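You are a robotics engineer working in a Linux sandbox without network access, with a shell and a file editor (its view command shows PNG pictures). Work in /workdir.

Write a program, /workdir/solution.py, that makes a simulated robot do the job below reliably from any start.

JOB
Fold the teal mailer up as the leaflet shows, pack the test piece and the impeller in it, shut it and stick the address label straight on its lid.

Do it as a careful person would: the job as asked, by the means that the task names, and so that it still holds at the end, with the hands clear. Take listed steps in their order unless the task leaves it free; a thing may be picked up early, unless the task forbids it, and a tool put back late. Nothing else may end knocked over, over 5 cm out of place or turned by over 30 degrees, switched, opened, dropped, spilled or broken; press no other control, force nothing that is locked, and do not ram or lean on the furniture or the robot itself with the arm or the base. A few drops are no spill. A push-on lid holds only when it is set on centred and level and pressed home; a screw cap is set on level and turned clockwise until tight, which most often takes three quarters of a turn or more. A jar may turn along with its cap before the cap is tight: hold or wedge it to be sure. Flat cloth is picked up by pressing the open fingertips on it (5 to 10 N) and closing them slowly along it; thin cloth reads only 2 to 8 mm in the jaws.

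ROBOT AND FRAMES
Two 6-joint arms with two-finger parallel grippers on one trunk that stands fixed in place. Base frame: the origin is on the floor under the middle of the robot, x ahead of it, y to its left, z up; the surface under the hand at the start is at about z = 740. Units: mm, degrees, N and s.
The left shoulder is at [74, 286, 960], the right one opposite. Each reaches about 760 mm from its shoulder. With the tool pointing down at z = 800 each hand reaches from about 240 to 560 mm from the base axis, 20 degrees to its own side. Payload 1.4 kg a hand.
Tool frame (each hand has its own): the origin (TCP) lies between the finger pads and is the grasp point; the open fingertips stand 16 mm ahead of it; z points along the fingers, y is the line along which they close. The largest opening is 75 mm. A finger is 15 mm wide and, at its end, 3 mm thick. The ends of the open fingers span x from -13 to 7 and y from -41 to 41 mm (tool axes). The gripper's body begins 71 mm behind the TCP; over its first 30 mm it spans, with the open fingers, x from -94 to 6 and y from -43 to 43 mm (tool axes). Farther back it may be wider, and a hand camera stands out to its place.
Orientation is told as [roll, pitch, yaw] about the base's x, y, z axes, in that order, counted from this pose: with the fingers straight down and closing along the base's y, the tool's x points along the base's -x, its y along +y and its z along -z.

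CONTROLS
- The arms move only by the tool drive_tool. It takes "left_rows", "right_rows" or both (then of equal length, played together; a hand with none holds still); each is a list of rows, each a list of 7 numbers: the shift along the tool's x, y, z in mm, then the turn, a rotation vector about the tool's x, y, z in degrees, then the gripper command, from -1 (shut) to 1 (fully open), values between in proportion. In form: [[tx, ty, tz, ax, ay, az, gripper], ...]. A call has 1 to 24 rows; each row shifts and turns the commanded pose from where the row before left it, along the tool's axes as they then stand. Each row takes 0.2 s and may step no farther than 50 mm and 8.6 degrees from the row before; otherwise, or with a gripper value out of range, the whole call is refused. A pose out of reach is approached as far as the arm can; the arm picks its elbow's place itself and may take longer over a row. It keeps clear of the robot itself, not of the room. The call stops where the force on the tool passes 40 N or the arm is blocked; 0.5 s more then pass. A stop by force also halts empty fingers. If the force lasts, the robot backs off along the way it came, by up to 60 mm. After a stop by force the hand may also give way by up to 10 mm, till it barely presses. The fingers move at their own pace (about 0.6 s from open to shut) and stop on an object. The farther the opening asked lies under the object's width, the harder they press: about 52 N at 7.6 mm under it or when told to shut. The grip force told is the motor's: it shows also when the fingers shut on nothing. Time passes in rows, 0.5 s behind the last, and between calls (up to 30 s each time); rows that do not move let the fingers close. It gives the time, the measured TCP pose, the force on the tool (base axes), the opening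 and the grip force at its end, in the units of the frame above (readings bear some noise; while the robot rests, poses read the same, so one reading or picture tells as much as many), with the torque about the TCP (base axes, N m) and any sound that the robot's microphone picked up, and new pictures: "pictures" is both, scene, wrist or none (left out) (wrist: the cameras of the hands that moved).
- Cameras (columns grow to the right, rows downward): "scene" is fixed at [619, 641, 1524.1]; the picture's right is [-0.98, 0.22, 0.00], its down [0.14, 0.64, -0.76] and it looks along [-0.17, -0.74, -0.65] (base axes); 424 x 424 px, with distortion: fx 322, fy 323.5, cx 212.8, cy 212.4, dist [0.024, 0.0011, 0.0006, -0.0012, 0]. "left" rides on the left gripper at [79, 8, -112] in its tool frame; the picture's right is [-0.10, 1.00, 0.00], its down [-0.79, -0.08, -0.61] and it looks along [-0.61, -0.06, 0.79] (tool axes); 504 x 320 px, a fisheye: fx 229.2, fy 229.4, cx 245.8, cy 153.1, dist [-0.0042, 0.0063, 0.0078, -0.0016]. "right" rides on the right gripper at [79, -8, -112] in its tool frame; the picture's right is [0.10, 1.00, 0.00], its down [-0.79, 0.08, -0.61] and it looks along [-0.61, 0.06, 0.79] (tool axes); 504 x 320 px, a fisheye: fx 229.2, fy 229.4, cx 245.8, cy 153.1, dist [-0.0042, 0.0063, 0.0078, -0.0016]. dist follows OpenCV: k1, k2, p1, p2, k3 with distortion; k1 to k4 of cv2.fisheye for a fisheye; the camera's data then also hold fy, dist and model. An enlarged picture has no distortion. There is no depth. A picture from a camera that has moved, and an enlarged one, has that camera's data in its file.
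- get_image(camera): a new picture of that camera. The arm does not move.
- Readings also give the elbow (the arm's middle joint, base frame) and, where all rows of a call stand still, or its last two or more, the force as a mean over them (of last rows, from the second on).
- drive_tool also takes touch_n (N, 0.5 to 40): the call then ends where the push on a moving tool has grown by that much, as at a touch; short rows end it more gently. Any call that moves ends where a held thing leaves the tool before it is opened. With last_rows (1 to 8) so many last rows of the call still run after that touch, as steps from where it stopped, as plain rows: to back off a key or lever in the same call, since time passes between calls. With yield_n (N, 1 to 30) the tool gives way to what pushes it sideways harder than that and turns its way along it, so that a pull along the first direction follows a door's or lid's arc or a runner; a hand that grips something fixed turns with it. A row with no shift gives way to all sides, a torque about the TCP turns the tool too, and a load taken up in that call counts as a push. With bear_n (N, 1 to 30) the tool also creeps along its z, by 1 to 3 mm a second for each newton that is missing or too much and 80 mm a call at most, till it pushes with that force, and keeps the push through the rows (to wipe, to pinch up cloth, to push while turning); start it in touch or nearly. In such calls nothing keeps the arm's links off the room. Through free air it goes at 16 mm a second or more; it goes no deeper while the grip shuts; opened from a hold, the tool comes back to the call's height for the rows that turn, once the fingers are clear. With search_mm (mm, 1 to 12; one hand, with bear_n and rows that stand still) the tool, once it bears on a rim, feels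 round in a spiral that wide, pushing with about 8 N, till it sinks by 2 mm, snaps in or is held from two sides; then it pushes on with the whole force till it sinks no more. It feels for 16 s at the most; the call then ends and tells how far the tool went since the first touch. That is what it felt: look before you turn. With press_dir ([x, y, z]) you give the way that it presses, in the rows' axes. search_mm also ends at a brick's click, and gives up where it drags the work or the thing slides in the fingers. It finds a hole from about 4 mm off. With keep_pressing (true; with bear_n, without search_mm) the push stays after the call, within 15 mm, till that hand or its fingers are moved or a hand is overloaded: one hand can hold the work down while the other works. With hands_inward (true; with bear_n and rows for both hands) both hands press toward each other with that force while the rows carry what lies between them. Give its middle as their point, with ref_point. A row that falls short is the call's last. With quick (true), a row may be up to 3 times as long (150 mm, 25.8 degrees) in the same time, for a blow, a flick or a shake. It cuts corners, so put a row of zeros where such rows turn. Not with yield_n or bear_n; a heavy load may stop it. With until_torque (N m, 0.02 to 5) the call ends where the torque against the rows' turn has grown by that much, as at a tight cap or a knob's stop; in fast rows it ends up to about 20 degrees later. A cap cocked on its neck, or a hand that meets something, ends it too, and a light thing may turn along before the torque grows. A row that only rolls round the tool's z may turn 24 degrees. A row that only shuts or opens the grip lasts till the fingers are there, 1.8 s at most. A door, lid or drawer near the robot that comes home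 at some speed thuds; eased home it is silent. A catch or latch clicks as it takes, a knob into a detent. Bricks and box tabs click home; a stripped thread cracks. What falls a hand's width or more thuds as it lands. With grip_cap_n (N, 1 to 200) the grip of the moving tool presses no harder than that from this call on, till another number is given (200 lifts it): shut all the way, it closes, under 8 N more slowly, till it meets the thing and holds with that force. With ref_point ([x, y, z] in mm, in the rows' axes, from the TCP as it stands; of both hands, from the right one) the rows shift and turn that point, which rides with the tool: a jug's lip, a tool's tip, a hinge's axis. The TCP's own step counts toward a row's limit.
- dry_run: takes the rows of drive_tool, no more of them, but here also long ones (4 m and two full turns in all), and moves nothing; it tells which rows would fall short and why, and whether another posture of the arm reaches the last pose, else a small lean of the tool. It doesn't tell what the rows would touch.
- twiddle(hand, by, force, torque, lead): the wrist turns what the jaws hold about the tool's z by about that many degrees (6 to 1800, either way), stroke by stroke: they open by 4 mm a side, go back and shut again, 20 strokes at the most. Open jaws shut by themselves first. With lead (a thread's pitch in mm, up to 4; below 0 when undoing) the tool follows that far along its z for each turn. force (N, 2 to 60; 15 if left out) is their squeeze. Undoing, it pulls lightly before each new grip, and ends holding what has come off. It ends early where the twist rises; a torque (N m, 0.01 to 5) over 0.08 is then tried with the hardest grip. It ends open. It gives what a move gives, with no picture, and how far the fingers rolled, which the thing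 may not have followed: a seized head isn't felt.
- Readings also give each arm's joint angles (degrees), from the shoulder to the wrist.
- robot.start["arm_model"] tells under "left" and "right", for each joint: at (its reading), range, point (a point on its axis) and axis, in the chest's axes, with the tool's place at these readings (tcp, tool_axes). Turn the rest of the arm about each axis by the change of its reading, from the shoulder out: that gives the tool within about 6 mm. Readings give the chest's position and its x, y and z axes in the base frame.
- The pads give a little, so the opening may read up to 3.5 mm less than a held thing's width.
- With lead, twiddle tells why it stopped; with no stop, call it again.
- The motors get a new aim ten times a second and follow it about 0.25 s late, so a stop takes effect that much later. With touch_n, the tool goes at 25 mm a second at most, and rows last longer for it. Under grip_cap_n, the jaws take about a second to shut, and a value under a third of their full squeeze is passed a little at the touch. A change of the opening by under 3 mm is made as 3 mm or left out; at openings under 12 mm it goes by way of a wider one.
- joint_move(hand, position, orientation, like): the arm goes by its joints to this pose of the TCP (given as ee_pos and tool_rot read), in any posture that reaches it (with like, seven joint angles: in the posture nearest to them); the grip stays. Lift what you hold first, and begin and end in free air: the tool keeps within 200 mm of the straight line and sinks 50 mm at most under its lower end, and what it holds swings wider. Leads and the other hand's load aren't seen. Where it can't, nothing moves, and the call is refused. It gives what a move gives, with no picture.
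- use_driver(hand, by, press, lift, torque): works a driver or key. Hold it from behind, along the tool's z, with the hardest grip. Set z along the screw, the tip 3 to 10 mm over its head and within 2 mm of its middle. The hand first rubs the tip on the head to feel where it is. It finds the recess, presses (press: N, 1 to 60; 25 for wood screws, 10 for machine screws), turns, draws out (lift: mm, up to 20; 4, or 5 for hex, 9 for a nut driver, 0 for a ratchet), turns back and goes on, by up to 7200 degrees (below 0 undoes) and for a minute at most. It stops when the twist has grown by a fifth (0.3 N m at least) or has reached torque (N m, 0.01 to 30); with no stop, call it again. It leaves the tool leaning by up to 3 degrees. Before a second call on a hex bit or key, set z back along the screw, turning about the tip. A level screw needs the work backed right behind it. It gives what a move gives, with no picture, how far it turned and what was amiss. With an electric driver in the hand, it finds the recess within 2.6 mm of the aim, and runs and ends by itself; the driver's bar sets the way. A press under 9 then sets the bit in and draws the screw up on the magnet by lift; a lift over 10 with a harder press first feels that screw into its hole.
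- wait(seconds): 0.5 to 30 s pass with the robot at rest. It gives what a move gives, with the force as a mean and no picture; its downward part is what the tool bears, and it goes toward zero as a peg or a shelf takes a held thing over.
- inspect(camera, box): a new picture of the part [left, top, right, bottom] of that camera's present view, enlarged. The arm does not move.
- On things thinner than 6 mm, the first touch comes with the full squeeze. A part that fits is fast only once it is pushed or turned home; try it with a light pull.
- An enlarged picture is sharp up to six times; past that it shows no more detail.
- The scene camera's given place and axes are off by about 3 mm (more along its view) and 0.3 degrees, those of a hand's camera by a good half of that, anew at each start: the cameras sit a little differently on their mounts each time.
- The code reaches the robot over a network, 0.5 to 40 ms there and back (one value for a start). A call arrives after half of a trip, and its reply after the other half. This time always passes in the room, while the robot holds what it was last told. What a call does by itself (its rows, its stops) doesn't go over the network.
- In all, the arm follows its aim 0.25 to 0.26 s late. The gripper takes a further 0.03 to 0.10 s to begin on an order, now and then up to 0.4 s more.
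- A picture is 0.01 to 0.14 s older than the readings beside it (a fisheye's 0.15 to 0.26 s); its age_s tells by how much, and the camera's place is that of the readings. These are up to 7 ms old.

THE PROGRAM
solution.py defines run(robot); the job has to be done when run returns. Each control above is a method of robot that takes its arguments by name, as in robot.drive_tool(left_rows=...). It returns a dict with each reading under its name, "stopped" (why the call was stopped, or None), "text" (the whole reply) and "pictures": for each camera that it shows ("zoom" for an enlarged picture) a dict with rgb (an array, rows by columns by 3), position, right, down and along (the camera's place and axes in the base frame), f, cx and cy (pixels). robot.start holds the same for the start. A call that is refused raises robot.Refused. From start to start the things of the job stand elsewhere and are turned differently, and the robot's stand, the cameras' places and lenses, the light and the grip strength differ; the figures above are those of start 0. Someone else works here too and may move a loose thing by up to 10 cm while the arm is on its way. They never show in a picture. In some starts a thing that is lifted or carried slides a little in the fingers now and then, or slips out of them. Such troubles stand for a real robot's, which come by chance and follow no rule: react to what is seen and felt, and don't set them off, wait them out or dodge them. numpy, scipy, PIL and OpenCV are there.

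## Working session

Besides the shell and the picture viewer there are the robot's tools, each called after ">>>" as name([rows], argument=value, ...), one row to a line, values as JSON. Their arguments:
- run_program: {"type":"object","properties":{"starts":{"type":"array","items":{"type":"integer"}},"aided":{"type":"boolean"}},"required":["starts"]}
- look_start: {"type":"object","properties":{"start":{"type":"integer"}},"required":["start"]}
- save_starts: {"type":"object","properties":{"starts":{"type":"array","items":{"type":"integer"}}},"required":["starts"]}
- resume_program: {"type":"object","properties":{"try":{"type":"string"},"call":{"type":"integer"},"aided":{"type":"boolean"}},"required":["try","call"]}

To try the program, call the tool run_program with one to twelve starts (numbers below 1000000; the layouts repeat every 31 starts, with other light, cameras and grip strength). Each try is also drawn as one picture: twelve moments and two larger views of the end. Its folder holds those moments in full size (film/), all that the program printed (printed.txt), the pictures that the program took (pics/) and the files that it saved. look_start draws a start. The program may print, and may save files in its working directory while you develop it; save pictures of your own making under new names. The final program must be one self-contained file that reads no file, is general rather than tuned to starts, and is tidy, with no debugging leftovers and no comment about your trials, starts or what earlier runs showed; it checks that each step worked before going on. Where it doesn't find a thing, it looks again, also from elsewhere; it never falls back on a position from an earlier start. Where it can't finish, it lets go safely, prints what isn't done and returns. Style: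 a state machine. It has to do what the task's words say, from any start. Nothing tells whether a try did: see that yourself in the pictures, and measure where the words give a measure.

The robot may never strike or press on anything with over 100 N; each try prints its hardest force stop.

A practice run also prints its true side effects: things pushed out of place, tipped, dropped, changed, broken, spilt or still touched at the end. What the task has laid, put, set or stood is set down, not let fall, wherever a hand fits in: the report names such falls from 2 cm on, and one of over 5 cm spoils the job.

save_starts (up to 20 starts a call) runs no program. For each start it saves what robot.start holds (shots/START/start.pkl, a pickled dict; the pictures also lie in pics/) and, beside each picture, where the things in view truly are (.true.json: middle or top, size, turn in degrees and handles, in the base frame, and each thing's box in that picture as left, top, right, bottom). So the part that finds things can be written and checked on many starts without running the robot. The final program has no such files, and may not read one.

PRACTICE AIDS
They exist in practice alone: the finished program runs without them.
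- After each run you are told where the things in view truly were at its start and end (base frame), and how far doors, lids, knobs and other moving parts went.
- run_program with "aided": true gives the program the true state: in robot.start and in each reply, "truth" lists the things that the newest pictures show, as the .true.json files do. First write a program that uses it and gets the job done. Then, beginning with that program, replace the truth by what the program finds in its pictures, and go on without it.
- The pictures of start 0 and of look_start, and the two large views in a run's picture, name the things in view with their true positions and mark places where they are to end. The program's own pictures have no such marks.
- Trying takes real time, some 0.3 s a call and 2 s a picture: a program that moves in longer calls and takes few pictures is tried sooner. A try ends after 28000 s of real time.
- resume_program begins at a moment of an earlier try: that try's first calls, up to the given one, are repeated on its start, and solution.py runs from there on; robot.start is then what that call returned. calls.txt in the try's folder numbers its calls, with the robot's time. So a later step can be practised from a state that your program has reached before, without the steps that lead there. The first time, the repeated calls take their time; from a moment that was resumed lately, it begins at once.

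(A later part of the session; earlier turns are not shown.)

```bash
cd /workdir; cat fin/a_geo.py fin/b_card.py
```

```text
"""Fold the mailer, pack it, shut it and label it.

Units are mm, degrees, N and N m. The mailer's own axes are x to its right,
y from its front wall to its lid, and z up from its underside.
"""
import contextlib
import functools
import itertools

import cv2
import numpy as np
from scipy.ndimage import map_coordinates
from scipy.spatial.distance import cdist
from scipy.spatial.transform import Rotation

TABLE = 740.0
SIDE = {'left': 1, 'right': -1}
OTHER = {'left': 'right', 'right': 'left'}


class Snag(Exception):
    """A step did not work."""


# ---------------------------------------------------------------- geometry

EX, EY, EZ = np.eye(3)
NOUGHT = np.zeros(3)
norm = np.linalg.norm


def unit(v):
    return np.asarray(v, float) / norm(v)


def cs(angle):
    return np.cos(np.radians(angle)), np.sin(np.radians(angle))


def wrap(angle):
    return (angle + 180) % 360 - 180


def rot(axis, angle):
    x, y, z = axis
    cross = np.array([[0, -z, y], [z, 0, -x], [-y, x, 0]])
    c, s = cs(angle)
    return np.eye(3) + s * cross + (1 - c) * cross @ cross


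def from_vector(v):
    return Rotation.from_rotvec(np.radians(v)).as_matrix()


def to_vector(R):
    return np.degrees(Rotation.from_matrix(R).as_rotvec())


def frame(z, x):
    z = unit(z)
    x = unit(x - z * np.dot(x, z))
    return np.stack([x, np.cross(z, x), z], 1)


def pointing(heading, pitch, roll):
    """Tool axes for a heading and a pitch below level; at roll 180 the camera is underneath."""
    level = rot(EZ, heading) @ EX
    c, s = cs(pitch)
    return frame(level * c - EZ * s, level * s + EZ * c) @ rot(EZ, roll)


def bearing(hand, point):
    """The heading from that hand's shoulder to a point."""
    return np.degrees(np.arctan2(point[1] - 300 * SIDE[hand], point[0] - 60))


def solve(residual, x, sigma, scale, rounds):
    """Robust least squares with a prior of zero and spread sigma; gives x and its spread."""
    prior = np.diag(1 / np.square(sigma))
    for _ in range(rounds):
        r = residual(x)
        J = np.stack([(residual(x + 0.01 * e) - r) / 0.01 for e in np.eye(len(x))], 1)
        weight = 1 / (scale ** 2 + r ** 2) / 4
        H = J.T @ (J * weight[:, None]) + prior
        x = x - np.linalg.solve(H, J.T @ (weight * r) + prior @ x)
    return x, np.sqrt(np.diag(np.linalg.inv(H)))


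def descend(cost, x, steps, halvings):
    """Pattern search for the least cost near x."""
    least = cost(x)
    for level in range(halvings + 1):
        for _ in range(8):
            before = least
            for step in np.diag(steps) / 2 ** level:
                for trial in (x + step, x - step):
                    value = cost(trial)
                    if value < least:
                        x, least = trial, value
                        break
            if least == before:
                break
    return x, least


# --------------------------------------------------------------- arm model

JOINT_LOW = np.array([-148, -88, 2, -88, 2, -118.0])
JOINT_HIGH = np.array([173, 118, 175, 88, 178, 118.0])
JOINT_HOME = np.array([0, 0, 90, 0, 90, 0.0])

# The arm's bulk as capsules: link, both ends in the link's axes, radius.
CAPSULES = np.array([
    [0, -250, 0, 0, 0, 0, 0, 44],                                               # upper arm
    [1, -183, -31, 44, -25, 8, 5, 39], [1, 7, -13, -1, 11, 10, -9, 39],         # forearm
    [2, -62, 2, -7, -20, 1, 69, 33], [2, -2, 0, 35, 5, 1, 71, 31],              # wrist
    [3, -6, 2, -8, 12, 0, -1, 32], [4, -42, -4, -100, -44, -9, -162, 27],       # gripper
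    [4, -92, -36, -80, -92, 36, -80, 5], [4, -6, -45, -73, 2, 36, -77, 3],      # rail
    [4, 56, -3, -114, 97, 8, -120, 9],                                          # camera
    [4, 4, 3, 14, 3, 14, -55, 3], [4, -2, 3, 14, -97, 23, -55, 3],              # fingers
    [4, 4, -3, 14, 3, -14, -55, 3], [4, -2, -3, 14, -97, -23, -55, 3]], float)
RADII = CAPSULES[:, 7]


def chain(hand, q):
    """TCP, tool axes, and a point and the axis of each joint, at joint angles q."""
    s = SIDE[hand]
    points = np.array([[x, 300 * s, z] for x, z in (
        (60, 919.1), (80, 960), (80, 1224), (325, 1284), (399, 1284), (434.3, 1284), (565.3, 1240))])
    axes = np.array([-s * EZ, EY, EY, EY, s * EZ, -s * EX])
    R = rot(EY, 90)
    for i, angle in enumerate(q - JOINT_HOME):
        turn = rot(axes[i], angle)
        points[i + 1:] = (points[i + 1:] - points[i]) @ turn.T + points[i]
        axes[i + 1:] = axes[i + 1:] @ turn.T
        R = turn @ R
    return points[6], R, points[:6], axes


def jacobian(hand, q):
    p, _, points, axes = chain(hand, q)
    return np.vstack([np.cross(axes, p - points).T / 1000, axes.T])


def inverse(hand, p, R):
    """Joint angles for a pose of the TCP, or None beyond the arm's length."""
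    s = SIDE[hand]
    x, y, z = p - R @ [44, 0, 166.3] - [60, 300 * s, 960]
    heading = np.degrees(np.arctan2(y, x))
    R = rot(EZ, -heading) @ R
    yaw = np.degrees(np.arcsin(np.clip(R[1, 2], -1, 1)))
    pitch = wrap(np.degrees(np.arctan2(-R[2, 2], R[0, 2])) - 90) + 90
    across = (rot(EY, pitch) @ rot(EZ, yaw)).T @ R[:, 0]
    roll = np.degrees(np.arctan2(across[1], -across[2]))
    r, z = np.hypot(x, y) - 20 - 74 * cs(pitch)[0], z + 74 * cs(pitch)[1]
    upper, fore = 264, np.hypot(245, 60)
    cosine = (r * r + z * z - upper ** 2 - fore ** 2) / (2 * upper * fore)
    if abs(cosine) > 1:
        return None
    bend = np.arccos(cosine)
    shoulder = np.degrees(np.arctan2(r, z) - np.arctan2(fore * np.sin(bend), upper + fore * cosine))
    elbow = np.degrees(bend + np.arctan2(60, 245))
    return np.array([-s * heading, shoulder, elbow, pitch - shoulder - elbow + 90, 90 + s * yaw, -s * roll])


def margin(q):
    """Degrees to the nearest joint limit."""
    return -99.0 if q is None else min(np.min(q - JOINT_LOW), np.min(JOINT_HIGH - q))


def true_pose(hand, q, error):
    """Where the tool is, given the errors of the joints' zeros and of the arm's mount."""
    p, R = chain(hand, q + error[:6])[:2]
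    foot, lean = np.array([60, 300 * SIDE[hand], 900]), from_vector(error[9:12])
    return lean @ (p - foot) + foot + error[6:9], lean @ R


def true_inverse(hand, p, R, error):
    foot, lean = np.array([60, 300 * SIDE[hand], 900]), from_vector(error[9:12])
    q = inverse(hand, lean.T @ (p - foot - error[6:9]) + foot, lean.T @ R)
    return None if q is None else q - error[:6]


def bulk(hand, q, gap, error, count=8):
    """The arm as balls: their centres and radii."""
    p, R, points, axes = chain(hand, q + error[:6])
    links = [frame(np.cross(along, axes[1]), along) for along in np.diff(points[1:], axis=0)]
    link = CAPSULES[:, 0].astype(int)
    origins, turns = np.array([*points[[2, 3, 4, 4]], p])[link], np.array([*links, R])[link]
    ends = CAPSULES[:, 1:7].reshape(-1, 2, 3).copy()
    ends[9, :, 1] *= SIDE[hand]
    ends[10:, :, 1] += np.sign(ends[10:, :, 1]) * gap / 2
    local = ends[:, :1] + (ends[:, 1:] - ends[:, :1]) * np.linspace(0, 1, count)[:, None]
    centres = (origins[:, None] + np.einsum('kij,knj->kni', turns, local)).reshape(-1, 3)
    foot = np.array([60, 300 * SIDE[hand], 900])
    return (centres - foot) @ from_vector(error[9:12]).T + foot + error[6:9], np.repeat(RADII, count)


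class Block:
    """An upright block between two corners, given in axes turned by yaw about its origin."""

    def __init__(self, low, high, origin=NOUGHT, yaw=0):
        self.low, self.high, self.origin, self.yaw = np.array(low), np.array(high), origin, yaw

    def distance(self, points):
        p = (points - self.origin) @ rot(EZ, self.yaw)
        beyond = np.maximum(self.low - p, p - self.high)
        return norm(np.maximum(beyond, 0), axis=-1) + np.minimum(beyond.max(-1), 0)


ROOM = {'trunk': Block((-100, -440, 770), (162, 440, 880)),
        'left shoulder': Block((0, 240, 880), (130, 360, 1010)),
        'right shoulder': Block((0, -360, 880), (130, -240, 1010)),
        'table': Block((0, -2000, 0), (2000, 2000, TABLE)),
        'easel': Block((750, -2000, 0), (2000, 2000, 2000))}


# ------------------------------------------------------- mailer and label

SIGN = {1: '+', -1: '-'}
HAND = {1: 'right', -1: 'left'}


class Panel:
    """A flat piece, hinged to its parent along a line through hinge."""

    def __init__(self, corners, parent=None, hinge=(0, 0), axis=EX):
        self.parent, self.hinge, self.axis = parent, np.array([*hinge, 1.5]), axis
        corners = np.array(corners, float)
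        sides = np.roll(corners, -1, 0) - corners
        rim = [(a + side * k / count, side / count) for a, side in zip(corners, sides)
               for count in [int(norm(side) / 7) + 1] for k in range(count)]
        self.rim, self.along = (np.pad(np.array(v), ((0, 0), (0, 1))) for v in zip(*rim))
        hull = cv2.convexHull(corners.astype('f4'))[:, 0]
        self.normals = np.array([unit([dy, -dx]) for dx, dy in np.roll(hull, -1, 0) - hull])
        self.offsets = np.sum(hull * self.normals, 1)


def mirrored(half):
    return half + [(-x, y) for x, y in half[::-1]]


def mailer_panels():
    panels = {
        'floor': Panel(mirrored([(93.3, -56.5), (93.3, 56.5)])),
        'front': Panel(mirrored([(2, -109.6), (6, -111.2), (9.5, -115), (11, -120.1), (91, -120.1), (91, -56.5)]),
                       'floor', (0, -56.5), -EX),
        'back': Panel(mirrored([(91, 56.5), (91, 119.5)]), 'floor', (0, 56.5)),
        'lid': Panel(mirrored([(83.5, 119.5), (83.5, 229)]), 'back', (0, 119.5)),
        'flap': Panel(mirrored([(78, 229), (78, 265.5), (76.4, 273.7), (71.9, 280.7), (64.5, 285.9), (56, 287.6)]),
                      'lid', (0, 229))}
    ear = [(90, 60), (139.5, 60), (143.3, 64), (143.3, 102), (119, 116), (90, 118.3)]
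    inner = [(225.5, 17), (227, 18), (227, 41), (225.5, 42), (225.5, 51), (163.1, 54)]
    wing = [(82.2, 123), (95, 125.4), (100.3, 127.8), (109.5, 134.2), (118.5, 143.1), (130, 158.3),
            (137, 169.5), (137, 204.5), (82.2, 224)]
    for s, sign in SIGN.items():
        for name, parent, crease, corners in (
                ('front ear', 'front', 90, [(x, -y) for x, y in ear[::-1]]),
                ('back ear', 'back', 90, ear),
                ('outer', 'floor', 93.3, [(93.3, -58.4), (156.3, -58.4), (156.3, 58.4), (93.3, 58.4)]),
                ('top', 'outer' + sign, 156.3, [(156.3, -56), (163.1, -54), (163.1, 54), (156.3, 56)]),
                ('inner', 'top' + sign, 163.1, [(x, -y) for x, y in inner[::-1]] + inner),
                ('wing', 'lid', 82.2, wing)):
            panels[name + sign] = Panel([(s * x, y) for x, y in corners[::s]], parent, (s * crease, 0), -s * EY)
    return panels


class Sheet:
    """Hinged panels; the state holds the place of the first and the angle of each other one."""
    panels, thickness = {}, 0

    def __init__(self, **state):
        self.state = {**dict.fromkeys(['x', 'y', 'yaw', 'pitch', 'roll', *self.panels], 0.0), 'z': TABLE, **state}

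    def __getitem__(self, name):
        return self.state[name]

    def but(self, **state):
        return type(self)(**{**self.state, **state})

    @property
    def origin(self):
        return np.array([self['x'], self['y'], self['z']])

    @property
    def axes(self):
        return rot(EZ, self['yaw']) @ rot(EX, self['pitch']) @ rot(EY, self['roll'])

    def point(self, *p):
        return self.origin + self.axes @ p

    def frames(self):
        """For each panel, the turn and shift from the flat pattern into the room."""
        out = {}
        for name, panel in self.panels.items():
            R, t = out[panel.parent] if panel.parent else (self.axes, self.origin)
            fold = rot(panel.axis, self[name])
            out[name] = R @ fold, t + R @ (panel.hinge - fold @ panel.hinge)
        return out

    def rims(self, eye):
        """For each panel, points round the face turned to eye, and the steps between them."""
        return [(panel.rim @ R.T + t + R[:, 2] * self.thickness * (np.dot(eye - t, R[:, 2]) > 1.5), panel.along @ R.T)
                for panel, (R, t) in zip(self.panels.values(), self.frames().values())]

    def distance(self, points):
        nearest = np.full(len(points), np.inf)
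        for panel, (R, t) in zip(self.panels.values(), self.frames().values()):
            p = (points - t) @ R
            beyond = np.maximum((p[:, :2] @ panel.normals.T - panel.offsets).max(1), 0)
            nearest = np.minimum(nearest, np.hypot(beyond, p[:, 2] - 1.5) - 1.5)
        return nearest


class Mailer(Sheet):
    panels, thickness, colour = mailer_panels(), 3, 'teal'

    def aimed(self, side, heading, pitch, roll):
        """Tool axes for the hand at that side; heading 0 is toward the lid, 90 toward the middle."""
        return pointing(self['yaw'] + 90 + side * heading, pitch, -side * roll)


class Label(Sheet):
    """The barcode end, which overhangs the feeder, is at y = -45."""
    panels, colour = {'label': Panel(mirrored([(30, -45), (30, 45)]))}, 'white'


def crease_moment(angle, length):
    """What it takes to hold a fresh crease at that angle."""
    return 3.6e-5 * length * np.clip(max(13, 0.48 * angle), 0, max(angle, 0))
```

```bash
cd /workdir; cat fin/c_vis.py fin/c_x_find.py
```

```text
# ------------------------------------------------------------------ vision

TABLE_TINT = np.array([1.0, 0.94, 0.85])


def camera_axes(picture):
    u, _, v = np.linalg.svd(np.stack([picture['right'], picture['down'], picture['along']], 1))
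    return u @ v


def project(picture, p):
    """Pixels of points given in the camera's axes."""
    x, y, z = np.moveaxis(p, -1, 0)
    k = picture.get('dist')
    if picture.get('model') == 'fisheye':
        r = np.hypot(x, y) + 1e-9
        angle = np.minimum(np.arctan2(r, z), 1.6)
        stretch = angle * np.polyval([*k[3::-1], 1], angle ** 2) / r
        u, v = x * stretch, y * stretch
    else:
        u, v = (np.clip(w / np.maximum(z, 1), -2, 2) for w in (x, y))
        if k is not None:
            r2 = u * u + v * v
            stretch = np.polyval([k[4], k[1], k[0], 1], r2)
            u, v = (u * stretch + 2 * k[2] * u * v + k[3] * (r2 + 2 * u * u),
                    v * stretch + 2 * k[3] * u * v + k[2] * (r2 + 2 * v * v))
    return np.stack([picture['f'] * u + picture['cx'], picture.get('fy', picture['f']) * v + picture['cy']], -1)


class View:
    """A picture, freed of its colour cast, with the place of its camera."""

    def __init__(self, picture, eye, axes):
        self.picture, self.eye, self.axes = picture, eye, axes
        rgb = cv2.GaussianBlur(picture['rgb'].astype('f4'), (0, 0), 0.7)
        lit = rgb[rgb.min(2) > 0.35 * np.percentile(rgb.min(2), 95)]
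        warmth = lit[:, 0] / (lit[:, 1] + lit[:, 2] + 1)
        table = np.median(lit[warmth >= np.percentile(warmth, 70)], 0)
        self.rgb = rgb * np.clip(TABLE_TINT * table[0] / (table + 1), 0.7, 1.4).astype('f4')
        self.hidden = (rgb.max(2) < 10).astype('u1')
        red, cyan, grey = self.rgb[..., 0], self.rgb[..., 1:].min(2), self.rgb.min(2)
        # For each colour: an image whose steps mark its edges, and how much a pixel is of it.
        self.colours = {'teal': (cyan - red, (cyan - red) / (cyan + red + 20) / 0.34),
                        'white': (grey, grey / np.percentile(grey, 99) * 0.8)}

    def pixels(self, points):
        return project(self.picture, (points - self.eye) @ self.axes)

    def sample(self, image, pixels, outside=0):
        return map_coordinates(image, [pixels[..., 1], pixels[..., 0]], float, order=1, cval=outside)

    def hide_balls(self, centres, radii):
        p = (centres - self.eye) @ self.axes
        for pixel, depth, far, radius in zip(self.pixels(centres), p[:, 2], norm(p, axis=1), radii):
            if depth > 0.2 * far and far > 1.3 * radius:
                size = self.picture['f'] * radius / np.sqrt(far * depth)
                cv2.circle(self.hidden, pixel.astype(int).tolist(), int(size) + 2, 1, -1)

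    def hide_gripper(self, p, R, gap, spare):
        g = gap / 2
        finger = np.array([(7, g, 16), (7, g + 3, 16), (-5, g, 16), (-5, g + 3, 16), (7, g + 24, -50),
                           (7, g + 24, -70), (7, g, -70), (-94, g, -60), (-94, g + 24, -60), (-50, g, -28)])
        palm = np.array(list(itertools.product((-94, 7), (-g - 24, -43, 0, 43, g + 24), (-63, -90, -130))))
        for corners in (finger, finger * [1, -1, 1], palm):
            hull = cv2.convexHull(self.pixels(corners @ R.T + p).astype('i4'))
            cv2.fillConvexPoly(self.hidden, hull, 1)
            cv2.polylines(self.hidden, [hull], True, 1, 2 * spare)

    def silhouette(self, sheet):
        mask = np.zeros_like(self.hidden)
        rims = [points for points, _ in sheet.rims(self.eye)]
        pixels = np.round(self.pixels(np.vstack(rims)) * 8).astype('i4')
        for polygon in np.split(pixels, np.cumsum([len(rim) for rim in rims[:-1]])):
            cv2.fillPoly(mask, [polygon], 1, shift=3)
        return mask

    def evidence(self, colour):
        """From 1 where a pixel is of that colour to -1 where it is not; 0 where it is hidden."""
        return (np.clip(5 * (self.colours[colour][1] - 0.5), -1, 1) * (1 - self.hidden)).astype('f4')

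    def edges(self, sheet, reach):
        """Where the sheet's outline is seen within reach pixels of where it should be.

        Gives the rim points found, their pixels and normals, and how many were looked for.
        """
        points, along = (np.vstack(v) for v in zip(*sheet.rims(self.eye)))
        pixels = self.pixels(points + along / 2)
        normals = (self.pixels(points + along) - self.pixels(points)) @ [[0, -1], [1, 0]]
        normals /= norm(normals, axis=1, keepdims=True) + 1e-9
        mask = cv2.morphologyEx(self.silhouette(sheet), cv2.MORPH_CLOSE, np.ones((5, 5), 'u1'))
        step = self.sample(mask, pixels - 3 * normals) - self.sample(mask, pixels + 3 * normals)
        index = np.flatnonzero((abs(step) > 0.9) & (self.sample(self.hidden, pixels, 1) == 0))
        pixels, normals = pixels[index], normals[index] * np.sign(step[index])[:, None]

        offsets = np.arange(-reach - 3, reach + 3.1, 0.5)
        lines = pixels[:, None] + normals[:, None] * offsets[:, None]
        level, share = (self.sample(image, lines) for image in self.colours[sheet.colour])
        hidden = self.sample(self.hidden, lines, 1) > 0
        drop = level[:, :-2] - level[:, 2:]
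        before, here, after = drop[:, 4:-6], drop[:, 5:-5], drop[:, 6:-4]
        inside, outside = share[:, 1:-11], share[:, 11:-1]
        edge = (inside > 0.4) & (outside < 0.6 * inside) & ~hidden[:, 1:-11] & ~hidden[:, 11:-1]
        edge &= (here >= before) & (here >= after) & (here > 0.12 * (level[:, 1:-11] - level[:, 11:-1]))
        offsets = offsets[6:-6] + 0.25 * (1 + np.clip((after - before) / (2 * here - before - after + 1e-6), -2, 2))
        found = np.flatnonzero(edge.any(1))
        offsets = offsets[found, np.argmin(np.where(edge, abs(offsets), np.inf), 1)[found]]
        return index[found], pixels[found] + normals[found] * offsets[:, None], normals[found], len(index)


def rim_points(sheet, eye):
    return np.vstack([points + along / 2 for points, along in sheet.rims(eye)])


def overlap(sheet, views):
    """A cost that falls as the silhouette covers more of the sheet's colour and less of anything else."""
    evidence = [view.evidence(sheet.colour) for view in views]
    return lambda trial: -sum(np.vdot(view.silhouette(trial), e) for view, e in zip(views, evidence))


def fit(sheet, views, sigma, search=True):
    """Adjust the parts of the state that sigma names to the pictures.

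    Gives the new sheet, the spread left in each part, and the share of the outline that was seen in place.
    """
    names, spread = list(sigma), np.array(list(sigma.values()), float)

    def moved(x):
        return sheet.but(**{name: sheet[name] + change for name, change in zip(names, x)})

    x = np.zeros(len(names))
    if search:
        cost = overlap(sheet, views)
        x, _ = descend(lambda x: cost(moved(x)) / 60 + np.sum((x / spread) ** 2), x, spread, 3)
    for reach in (10, 6, 3, 3):
        matches = [view.edges(moved(x), reach) for view in views]

        def residual(x):
            trial = moved(x)
            return np.concatenate([np.sum((view.pixels(rim_points(trial, view.eye)[index]) - pixels) * normals, 1)
                                   for view, (index, pixels, normals, _) in zip(views, matches)])

        x, left = solve(residual, x, spread, reach / 3, 2)
    return moved(x), dict(zip(names, left)), np.sum(abs(residual(x)) < 2) / max(sum(m[3] for m in matches), 30)


class Plan:
    """A view redrawn as seen from straight above, at one height; rows run along x, columns along y."""

    def __init__(self, view, height, xs, ys, step):
        self.step = step
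        self.grid = np.stack(np.meshgrid(np.arange(*xs, step), np.arange(*ys, step), height, indexing='ij'), -1)[:, :, 0]
        self.pixels = view.pixels(self.grid).astype('f4')
        self.rgb = self.draw(view.rgb)
        self.seen = self.draw(1 - view.hidden) > 0

    def draw(self, image):
        return cv2.remap(image, self.pixels, None, cv2.INTER_LINEAR)

    def peak(self, score):
        return self.grid[np.unravel_index(np.argmax(score), score.shape)]


def find_blank(view):
    """The flat mailer, wherever it lies, and the share of its outline that was seen."""
    plan = Plan(view, TABLE, (150, 740), (-450, 450), 5.0)
    centre = plan.peak(cv2.GaussianBlur(np.maximum(plan.draw(view.evidence('teal')), 0), (0, 0), 18))
    cost = overlap(Mailer(), [view])

    def laid(x):
        middle = centre + [x[0], x[1], 0] - rot(EZ, x[2]) @ [0, 55, 0]
        return Mailer(x=middle[0], y=middle[1], yaw=wrap(x[2]))

    trials = [descend(lambda x: cost(laid(x)), np.array([0, 0, yaw]), [20, 20, 10], 1) for yaw in range(0, 360, 30)]
    blank, _, seen = fit(laid(min(trials, key=lambda trial: trial[1])[0]), [view], dict(x=15, y=15, yaw=6))
    return blank, seen


class Part(Block):
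    """The test piece or the impeller."""

    def __init__(self, place, yaw=0):
        super().__init__((-26, -26, 0), (26, 26, 18), np.array([place[0], place[1], TABLE]), yaw)


def ring(inner, outer, step):
    """A kernel that takes the mean between two radii."""
    line = np.arange(-int(outer / step), int(outer / step) + 1) * step
    radius = np.hypot(*np.meshgrid(line, line))
    inside = ((radius >= inner) & (radius <= outer)).astype('f4')
    return inside / inside.sum()


def table_tones(plan):
    """Where a plan has the table's hue, and how much warmer and brighter it is than the table nearby."""
    red, green, blue = np.moveaxis(plan.rgb + 5, -1, 0)
    warmth, bright = (red - blue) / (red + blue), np.log(red + green + blue)
    bare = (plan.seen & (warmth > 0.03) & (warmth < 0.16)).astype('f4')
    nearby = cv2.GaussianBlur(bare, (0, 0), 25) + 1e-6
    return bare, *(image - cv2.GaussianBlur(image * bare, (0, 0), 25) / nearby for image in (warmth, bright))


def is_bare(view, place, radius=52):
    plan = Plan(view, TABLE, *((middle - radius, middle + radius) for middle in place[:2]), 2.5)
    bare, _, brighter = table_tones(plan)
    return np.mean(bare * (abs(brighter) < 0.35)) > 0.93


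def find_part(view, name):
    """Where that part seems to be, and how sure that is, from 0 to 1."""
    plan = Plan(view, TABLE + 10, (130, 760), (-150, 700), 2.5)
    bare, warmer, brighter = table_tones(plan)
    teal = plan.draw(view.evidence('teal')) > -0.9
    if name == 'impeller':
        mark = np.clip((warmer - 0.06) / 0.1, 0, 1)
    else:
        mark = np.clip(np.maximum(-warmer / 0.04, brighter / 0.25) - 0.4, 0, 1) * (brighter > -0.55) * (warmer < 0.03) * ~teal

    def mean(image, inner, outer):
        return cv2.filter2D((image * plan.seen).astype('f4'), -1, ring(inner, outer, plan.step))

    score = (mean(mark, 0, 27) - mean(mark, 40, 54)) * np.minimum(mean((bare > 0) | teal, 40, 54) / 0.7, 1)
    score *= mean(1, 0, 38) > 0.98
    place = plan.peak(cv2.GaussianBlur(score, (0, 0), 1.5))
    if name == 'impeller':
        return Part(place), score.max()

    def contrast(x):
        """The step in colour across the sides of a square."""
        sides = np.array([(26 + depth, along, 0) for depth in (-3, 3) for along in range(-21, 22, 6)])
        pixels = view.pixels(place + [x[0], x[1], 0] + np.array([sides @ rot(EZ, -x[2] - 90 * k) for k in range(4)]))
        colour = np.log(np.stack([view.sample(view.rgb[..., c], pixels) for c in (0, 2)]) + 5)
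        red_step, blue_step = (colour[..., :8] - colour[..., 8:])
        return -np.sqrt(np.minimum(abs(blue_step) + 3 * np.maximum(blue_step - red_step, 0), 0.7).mean(1)).mean() ** 2

    x, cost = min((descend(contrast, np.array([0, 0, yaw]), [3, 3, 6], 2) for yaw in range(0, 90, 15)),
                  key=lambda trial: trial[1])
    return Part(place + [x[0], x[1], 0], x[2]), score.max() * min(-cost / 0.3, 1)


FEEDER_TOP = TABLE + 75


def find_label(view):
    """The label on its feeder, and how sure that is, from 0 to 1."""
    plan = Plan(view, FEEDER_TOP, (100, 760), (-680, 0), 4.0)
    grey = np.log(plan.rgb.max(2) + 5).astype('f4')
    dark = np.clip((np.percentile(grey[plan.seen], 70) - grey - 0.2) / 0.2, 0, 1) * plan.seen
    light = (1 - dark) * plan.seen * (abs(plan.rgb[..., 0] / (plan.rgb[..., 2] + 1) - 1) < 0.14)
    x, y = np.meshgrid(*[np.arange(-108, 109, plan.step)] * 2, indexing='ij')
    best = -np.inf, None
    for yaw in range(0, 360, 8):
        c, s = cs(yaw)
        across, along, score = c * x + s * y, c * y - s * x, 1
        for image, (left, right, near, far) in ((light, (-28, 28, -14, 43)), (dark, (-56, -34, -8, 48)),
                                                (dark, (34, 56, -8, 48)), (dark, (-56, 56, 50, 86))):
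            patch = ((left < across) & (across < right) & (near < along) & (along < far)).astype('f4')
            score = score * cv2.filter2D(image.astype('f4'), -1, patch / patch.sum())
        if score.max() > best[0]:
            best = score.max(), Label(**dict(zip('xyz', plan.peak(score))), yaw=wrap(yaw))
    return fit(best[1], [view], dict(x=5, y=5, yaw=4), search=False)[0], best[0]
```

```bash
cd /workdir; cat fin/d_mot.py fin/e_cal.py
```

```text
# ------------------------------------------------------------------ motion

STIFFNESS = np.array([80, 80, 80, 10, 10, 10.0])            # N m per radian
FRICTION = np.array([0.25, 0.85, 0.55, 0.6, 0.6, 0.36])     # how far a moving joint trails its aim
PLAY = np.array([0.15, 0.05, 0, 0.03, 0.05, 0.03])
FLEX = np.array([0.15, 0.06, 0.1, 0.06, 0.075, 0.09])       # share of a joint's give that its motor misses
GAZE = unit([-0.28, 0, 1])                                  # middle of a hand camera's free view, in tool axes


class Way:
    """Where the tool's point 'at' is to be, with the opening of the jaws and the load to exert there."""

    def __init__(self, tip, R, gap=None, force=NOUGHT, at=(1, 0, 16), torque=NOUGHT):
        self.tip, self.R, self.gap, self.force, self.at, self.torque = tip, R, gap, force, np.array(at), torque
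        self.p = tip - R @ at

    def but(self, shift=0, **changes):
        kept = dict(tip=self.tip + shift, R=self.R, force=self.force, at=self.at, torque=self.torque)
        return Way(**{**kept, **changes})

    def free(self, shift=0, gap=None):
        return Way(self.tip + shift, self.R, gap, at=self.at)

    def back(self, distance, gap=None):
        return self.free(-distance * self.R[:, 2], gap)

    def jaws(self, gap, rows=3):
        """Stay here while the jaws go to that opening."""
        return [self.but(gap=gap)] * rows

    def toward(self, goal, share):
        start = self.p + self.R @ goal.at
        return Way(start + (goal.tip - start) * share,
                   self.R @ from_vector(to_vector(self.R.T @ goal.R) * share), at=goal.at)

    def wrench(self):
        return np.r_[self.force, np.cross(self.R @ self.at, self.force) / 1000 + self.torque]


def finger(R, direction, gap):
    """The tip of the finger that lies toward that direction, in tool axes."""
    return 1, np.sign(np.dot(R[:, 1], direction)) * gap / 2, 16


class Arm:
    """One arm's readings, its last command, and a model of its soft joints."""

    def __init__(self, name, start):
        self.name, self.error, self.slip = name, np.zeros(18), np.zeros(6)
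        self.read(start)
        self.halt()
        self.gap, self.load = min(self.opening, 75), np.zeros((0, 4))
        picture, (p, R) = start['pictures'][name], self.reading
        self.eye, self.eye_axes = (picture['position'] - p) @ R, R.T @ camera_axes(picture)

    def read(self, reply):
        turn = Rotation.from_euler('xyz', reply[self.name + '_tool_rot'], degrees=True).as_matrix()
        self.reading = np.array(reply[self.name + '_ee_pos']), turn * [-1, 1, -1]
        self.opening = reply[self.name + '_finger_gap']

    def halt(self):
        self.command = self.reading
        self.way = Way(*self.pose(), at=NOUGHT)

    def strain(self):
        """The motors' angles, and how far they fall short of their aim beyond friction."""
        q = inverse(self.name, *self.reading)
        return q, inverse(self.name, *self.command) - q - FRICTION * self.slip

    def angles(self):
        q, short = self.strain()
        return q - PLAY * self.slip - FLEX * short

    def pose(self):
        return true_pose(self.name, self.angles(), self.error)

    def tip(self):
        p, R = self.pose()
        return p + R @ self.way.at

    def camera(self, q, error):
        p, R = true_pose(self.name, q, error)
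        turn = R @ from_vector(error[15:])
        return p + R @ error[12:15] + turn @ self.eye, turn @ self.eye_axes

    def tip_jacobian(self):
        J = jacobian(self.name, self.strain()[0])
        return J[:3] + np.cross(J[3:].T, self.reading[1] @ self.way.at / 1000).T

    def push(self):
        """The force that the fingertip exerts."""
        return np.linalg.lstsq(self.tip_jacobian().T / (STIFFNESS * np.radians(FRICTION))[:, None],
                               self.strain()[1] / FRICTION, rcond=None)[0]

    def give(self, direction):
        """By how many mm the fingertip yields to each newton along that direction."""
        return 1000 * np.sum((direction @ self.tip_jacobian()) ** 2 * (1 + FLEX) / STIFFNESS)

    def ease(self, way):
        return margin(true_inverse(self.name, way.p, way.R, self.error))

    def joints(self, way):
        """Joint angles for a way point; near a limit of the wrist the tool leans and its tip stays."""
        R = way.R
        for _ in range(8):
            q = true_inverse(self.name, way.tip - R @ way.at, R, self.error)
            if q is None or margin(q) > 3:
                break
            R = true_pose(self.name, np.clip(q, JOINT_LOW + 4, JOINT_HIGH - 4), self.error)[1]
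        if margin(q) < 0.5 or norm(to_vector(R.T @ way.R)) > 20:
            raise Snag(f'the {self.name} hand cannot reach {way.tip.round()}')
        return q

    def balls(self, q, gap):
        """Centres and radii of the arm and of what it carries."""
        centres, radii = bulk(self.name, q, gap, self.error)
        if len(self.load):
            p, R = true_pose(self.name, q, self.error)
            return np.vstack([centres, self.load[:, :3] @ R.T + p]), np.r_[radii, self.load[:, 3]]
        return centres, radii

    def rows(self, steps):
        """Rows that lead the joints through (angles, wrench, gap) steps, allowing for friction and give."""
        rows, before = [], self.angles_wanted
        for q, wrench, gap in steps:
            self.slip = np.clip(self.slip + (q - before) / 0.15, -1, 1)
            lead = np.degrees(jacobian(self.name, q).T @ wrench / STIFFNESS) * (1 + FLEX)
            aim = np.clip(q + (FRICTION + PLAY) * self.slip + lead, JOINT_LOW + 0.5, JOINT_HIGH - 0.5)
            (p, R), (next_p, next_R) = self.command, chain(self.name, aim)[:2]
            shift, turn = (next_p - p) @ R, to_vector(R.T @ next_R)
            share = 1 / max(1, norm(shift) / 49.9, norm(turn) / 8.55)
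            rows.append([*map(float, np.r_[shift, turn] * share), float(gap / 37.5 - 1)])
            self.command, before = (p + R @ shift * share, R @ from_vector(turn * share)), q
        self.angles_wanted = before
        return rows


class Rig:
    """Moves both arms and takes pictures; things holds what the arms have to keep clear of."""

    def __init__(self, robot):
        self.robot, self.arms = robot, {hand: Arm(hand, robot.start) for hand in SIDE}
        self.scene = {key: value for key, value in robot.start['pictures']['scene'].items() if key != 'rgb'}
        self.scene_error, self.things, self.spare, self.heard = np.zeros(6), dict(ROOM), 45, ''
        self.chance = np.random.default_rng(0)

    def call(self, name, **arguments):
        try:
            reply = getattr(self.robot, name)(**arguments)
        except self.robot.Refused as refusal:
            for arm in self.arms.values():
                arm.halt()
            raise Snag(f'{name} was refused: {refusal}')
        if 'left_ee_pos' in reply:
            for arm in self.arms.values():
                arm.read(reply)
        self.heard += str(reply.get('heard', ''))
        return reply

    def wait(self, seconds):
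        self.call('wait', seconds=seconds)

    def settle(self):
        """Wait till the arms have stopped swinging."""
        for _ in range(6):
            before = [arm.reading[0] for arm in self.arms.values()]
            self.wait(0.5)
            if max(norm(arm.reading[0] - p) for arm, p in zip(self.arms.values(), before)) < 1:
                break

    def play(self, steps, **options):
        done, count = 0, len(next(iter(steps.values())))
        while done < count:
            reply = self.call('drive_tool', **options, **{
                hand + '_rows': self.arms[hand].rows(steps[hand][done:done + 24]) for hand in steps})
            trouble = reply['stopped'] or ' '.join(str(reply[key]) for key in reply if 'reach' in key)
            if 'left the tool' in trouble:
                for hand in steps:
                    self.arms[hand].command = self.arms[hand].reading
                done += int(trouble.split('row ')[1].split()[0]) - 1
            elif trouble:
                for hand in steps:
                    self.arms[hand].halt()
                raise Snag(trouble)
            else:
                done += 24

    def go(self, paths, step=20, turn=5, **options):
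        """Move each hand straight from way point to way point; the hands pass theirs together."""
        ways = {hand: self.arms[hand].way for hand in paths}
        gaps = {hand: self.arms[hand].gap for hand in paths}
        steps = {hand: [] for hand in paths}
        for i in range(max(map(len, paths.values()))):
            legs = {hand: (ways[hand], path[min(i, len(path) - 1)]) for hand, path in paths.items()}
            count = int(0.99 + max(max(0.1, norm(b.p - a.p) / step, norm(to_vector(a.R.T @ b.R)) / turn
                                       + norm(b.force - a.force) / 5 + norm(b.torque - a.torque))
                                   for a, b in legs.values()))
            for hand, (a, b) in legs.items():
                ways[hand], gaps[hand] = b, gaps[hand] if b.gap is None else b.gap
                steps[hand] += [(self.arms[hand].joints(a.toward(b, share)),
                                 a.wrench() * (1 - share) + b.wrench() * share, gaps[hand])
                                for share in np.arange(1, count + 1) / count]
        for hand in paths:
            arm = self.arms[hand]
            arm.angles_wanted, arm.way, arm.gap = arm.joints(arm.way), ways[hand], gaps[hand]
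        self.play(steps, **options)

    def press_on(self, hand, direction, goal, limit):
        """Raise the push along direction, up to limit, till the fingertip has come as far as goal."""
        arm = self.arms[hand]
        for _ in range(3):
            short, push = direction @ (goal - arm.tip()), direction @ arm.way.force
            if short < 0.7 or push > limit - 0.5:
                break
            more = min(1.2 * short / arm.give(direction), limit - push)
            self.go({hand: [arm.way.but(force=arm.way.force + more * direction)]})

    def clearances(self, hand, postures, gap, ignore=()):
        """For each posture, the distance to the nearest thing; also the centres of the arm's balls."""
        arm, other = self.arms[hand], self.arms[OTHER[hand]]
        centres, radii = (np.array(v) for v in zip(*(arm.balls(q, gap) for q in postures)))
        points, (others, sizes) = centres.reshape(-1, 3), other.balls(other.angles(), other.gap)
        nearest = np.min([thing.distance(points) for name, thing in self.things.items() if name not in ignore], 0)
        if other.name not in ignore:
            nearest = np.minimum(nearest, (cdist(points, others) - sizes).min(1))
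        return (nearest.reshape(radii.shape) - radii)[:, 8:].min(1), centres

    def clearance(self, hand, way, ignore=()):
        """The room round a hand at that way point; below 0 if it is blocked or out of reach."""
        arm = self.arms[hand]
        if arm.ease(way) < 3:
            return -99
        return self.clearances(hand, [arm.joints(way)], arm.gap if way.gap is None else way.gap, ignore)[0][0]

    def apart(self, **ways):
        """The room between the arms with the hands at those way points."""
        (a, size_a), (b, size_b) = (arm.balls(arm.joints(ways[hand]), 0) for hand, arm in self.arms.items())
        return np.min(cdist(a, b) - size_a[:, None] - size_b)

    def route(self, hand, start, goal, gap):
        """Postures, a row apart, that lead from start to goal clear of everything."""
        ends, places = self.clearances(hand, [start, goal], gap)
        best, best_slack = None, -np.inf
        for attempt in range(120):
            size = attempt ** 0.5
            detour = size * (self.chance.normal(size=(2, 6)) * [2, 2, 2, 3, 3, 3] + [0, -2.5, -1.5, 2, 0, 0])
            corners = [start, *np.clip([start, goal] + detour, JOINT_LOW + 5, JOINT_HIGH - 5), goal]
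            postures = []
            for a, b in zip(corners, corners[1:]) if attempt else [(start, goal)]:
                poses = [chain(hand, q) for q in np.linspace(a, b, 5)]
                rows = max(abs(b - a).max() / 8, *(4 * max(norm(v[0] - u[0]) / 45, norm(to_vector(u[1].T @ v[1])) / 7.5)
                                                   for u, v in zip(poses, poses[1:])))
                paces = np.convolve(np.ones(int(rows) + 1), np.ones(3))
                postures += list(a + np.outer(np.cumsum(paces) / paces.sum(), b - a))
            room, centres = self.clearances(hand, postures, gap)
            away = norm(centres[:, None] - places, axis=-1)[..., -32:].mean(-1)
            slack = np.min(room - np.minimum(self.spare, (ends - 1 + 0.15 * away).min(1)))
            if slack > best_slack:
                best, best_slack = postures, slack
            if slack >= 0:
                break
        if best_slack < -0.6 * self.spare:
            raise Snag(f'the {hand} arm finds no free way')
        return best

    def travel(self, hand, way):
        """Go to a way point through free air."""
        arm = self.arms[hand]
        start, gap = arm.joints(arm.way), arm.gap if way.gap is None else way.gap
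        postures = self.route(hand, start, arm.joints(way), max(gap, arm.gap))
        arm.angles_wanted, arm.way, arm.gap = start, way, gap
        self.play({hand: [(q, np.zeros(6), gap) for q in postures]})

    def viewing(self, hand, target, R, distance):
        """The way point from which the hand's camera has target in the middle of its free view."""
        return Way(target - distance * R @ GAZE, R, 0, at=self.arms[hand].eye)

    def face(self, hand, target, heading, pitch, distance):
        """Bring an empty hand's camera to look at target, as nearly along heading and pitch as it can."""
        arm, wanted = self.arms[hand], pointing(heading, pitch, 0)[:, 2]
        here, options = arm.angles(), []
        for turn, tilt, roll, far in itertools.product(
                range(-75, 76, 15), range(-30, 31, 15), range(0, 360, 45), (distance, distance + 70)):
            way = self.viewing(hand, target, pointing(heading + turn, pitch + tilt, roll), far)
            q = true_inverse(hand, way.p, way.R, arm.error)
            if margin(q) > 6:
                cost = 60 * norm(way.R @ GAZE - wanted) + 0.1 * abs(q - here).max() + 0.15 * far
                options.append((cost, len(options), way))
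        for _, _, way in sorted(options):
            if self.clearance(hand, way) > self.spare + 10:
                return self.travel(hand, way)
        raise Snag(f'the {hand} camera finds no place to look from')

    def scene_camera(self, picture, error):
        return picture['position'] + error[:3], from_vector(error[3:]) @ camera_axes(picture)

    def view(self, camera, target=None, radius=290):
        """A new picture; that of the scene camera is enlarged round target, if one is given."""
        if target is None or camera != 'scene':
            picture = self.call('get_image', camera=camera)['pictures'][camera]
        else:
            p = (target - self.scene['position']) @ camera_axes(self.scene)
            half = np.clip(self.scene['f'] * radius / p[2], 36, 211)
            centre = np.clip(project(self.scene, p), half, 2 * self.scene['cx'] - half - 4)
            box = np.r_[centre - half, centre + half].astype(int).tolist()
            picture = self.call('inspect', camera='scene', box=box)['pictures']['zoom']
        own = self.arms.get(camera)
        view = View(picture, *(own.camera(own.angles(), own.error) if own else
                               self.scene_camera(picture, self.scene_error)))
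        for arm in self.arms.values():
            view.hide_gripper(*arm.pose(), arm.opening, 3)
            if arm is not own:
                centres, radii = arm.balls(arm.angles(), arm.opening)
                view.hide_balls(centres[:80], radii[:80])
        return view


# ------------------------------------------------------------- calibration

# Spread of an arm's errors: its joints' zeros, shift and lean of its mount, shift and lean of its camera.
ARM_SPREAD = [0.5, 0.7, 0.7, 3, 2, 2, 15, 5, 5, 0.6, 1, 0.4, 1.5, 1.5, 2, 0.15, 0.15, 0.15]
SCENE_SPREAD = [4, 4, 4, 0.3, 0.3, 0.3]
BLANK_MIDDLE = (0, 45, 0)


class Sighting:
    """The flat mailer's outline in one picture; camera gives the camera's place for a set of errors."""

    def __init__(self, view, blank, camera):
        self.picture, self.camera = view.picture, camera
        blank, _, _ = fit(blank, [view], dict(x=25, y=25, yaw=6, z=12))
        blank, _, self.seen = fit(blank, [view], dict(x=10, y=10, z=10, yaw=3, pitch=4, roll=4), search=False)
        index, self.pixels, self.normals, _ = view.edges(blank, 2)
        self.points = (rim_points(blank, view.eye)[index] - blank.origin) @ blank.axes

    def misses(self, blank, error):
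        eye, axes = self.camera(error)
        pixels = project(self.picture, (self.points @ blank.axes.T + blank.origin - eye) @ axes)
        return np.sum((pixels - self.pixels) * self.normals, 1)


def calibration_ways(rig, hand, blank, count=13):
    """Poses, as unlike each other as can be, from which a hand's camera sees the flat mailer."""
    arm, found = rig.arms[hand], []
    for _ in range(4000):
        R = pointing(*rig.chance.uniform((-65 - 45 * SIDE[hand], 40, 0), (65 - 45 * SIDE[hand], 95, 360)))
        target = blank.point(*BLANK_MIDDLE) + rig.chance.uniform(-60, 60, 3) * [1, 1, 0]
        way = rig.viewing(hand, target, R, rig.chance.uniform(270, 420))
        q = true_inverse(hand, way.p, R, arm.error)
        if margin(q) > 10 and q[2] > 25 and way.p[2] > TABLE + 130 and rig.clearance(hand, way) > 50:
            found.append((q, way))
            if len(found) == 150:
                break
    if len(found) < count:
        raise Snag(f'the {hand} camera cannot be brought to the mailer')
    postures = np.array([q for q, _ in found]) * [1, 1, 1, 1, 1, 0.5]
    chosen = [0]
    while len(chosen) < count:
        chosen.append(np.argmax(cdist(postures, postures[chosen]).min(1)))
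    here, ways = arm.angles(), []
    while chosen:
        nearest = min(chosen, key=lambda i: abs(found[i][0] - here).max())
        chosen.remove(nearest)
        here = found[nearest][0]
        ways.append(found[nearest][1])
    return ways


def calibrate(rig, blank, pictures, scene_view):
    """Find the errors of the arms and cameras from (angles, view) pairs for each hand.

    Gives the flat mailer's place and the typical miss that is left, in pixels.
    """
    sightings = {'scene': [Sighting(scene_view, blank, lambda error: rig.scene_camera(scene_view.picture, error))]}
    errors = {'scene': np.zeros(6)}
    for hand, arm in rig.arms.items():
        sightings[hand], errors[hand] = [], np.zeros(18)
        for q, view in pictures[hand]:
            view.eye, view.axes = arm.camera(q, errors[hand])
            sighting = Sighting(view, blank, functools.partial(arm.camera, q))
            if sighting.seen > 0.6 and len(sighting.points) > 60:
                sightings[hand].append(sighting)
                errors[hand], _ = solve(lambda error: np.concatenate([s.misses(blank, error) for s in sightings[hand]]),
                                        errors[hand], ARM_SPREAD, 3, 3)
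        if len(sightings[hand]) < 8:
            raise Snag(f'the {hand} camera saw the mailer too seldom')

    def laid(x):
        return blank.but(x=blank['x'] + x[0], y=blank['y'] + x[1], yaw=blank['yaw'] + x[2])

    def misses(x):
        return np.concatenate([sighting.misses(laid(x), error) for camera, error in
                               zip(sightings, np.split(x[3:], [6, 24])) for sighting in sightings[camera]])

    x, _ = solve(misses, np.concatenate([NOUGHT, *errors.values()]), [20, 20, 3] + SCENE_SPREAD + ARM_SPREAD * 2, 1, 5)
    rig.scene_error, rig.arms['left'].error, rig.arms['right'].error = np.split(x[3:], [6, 24])
    for arm in rig.arms.values():
        arm.way = Way(*arm.pose(), at=NOUGHT)
    return laid(x), np.median(abs(misses(x)))
```

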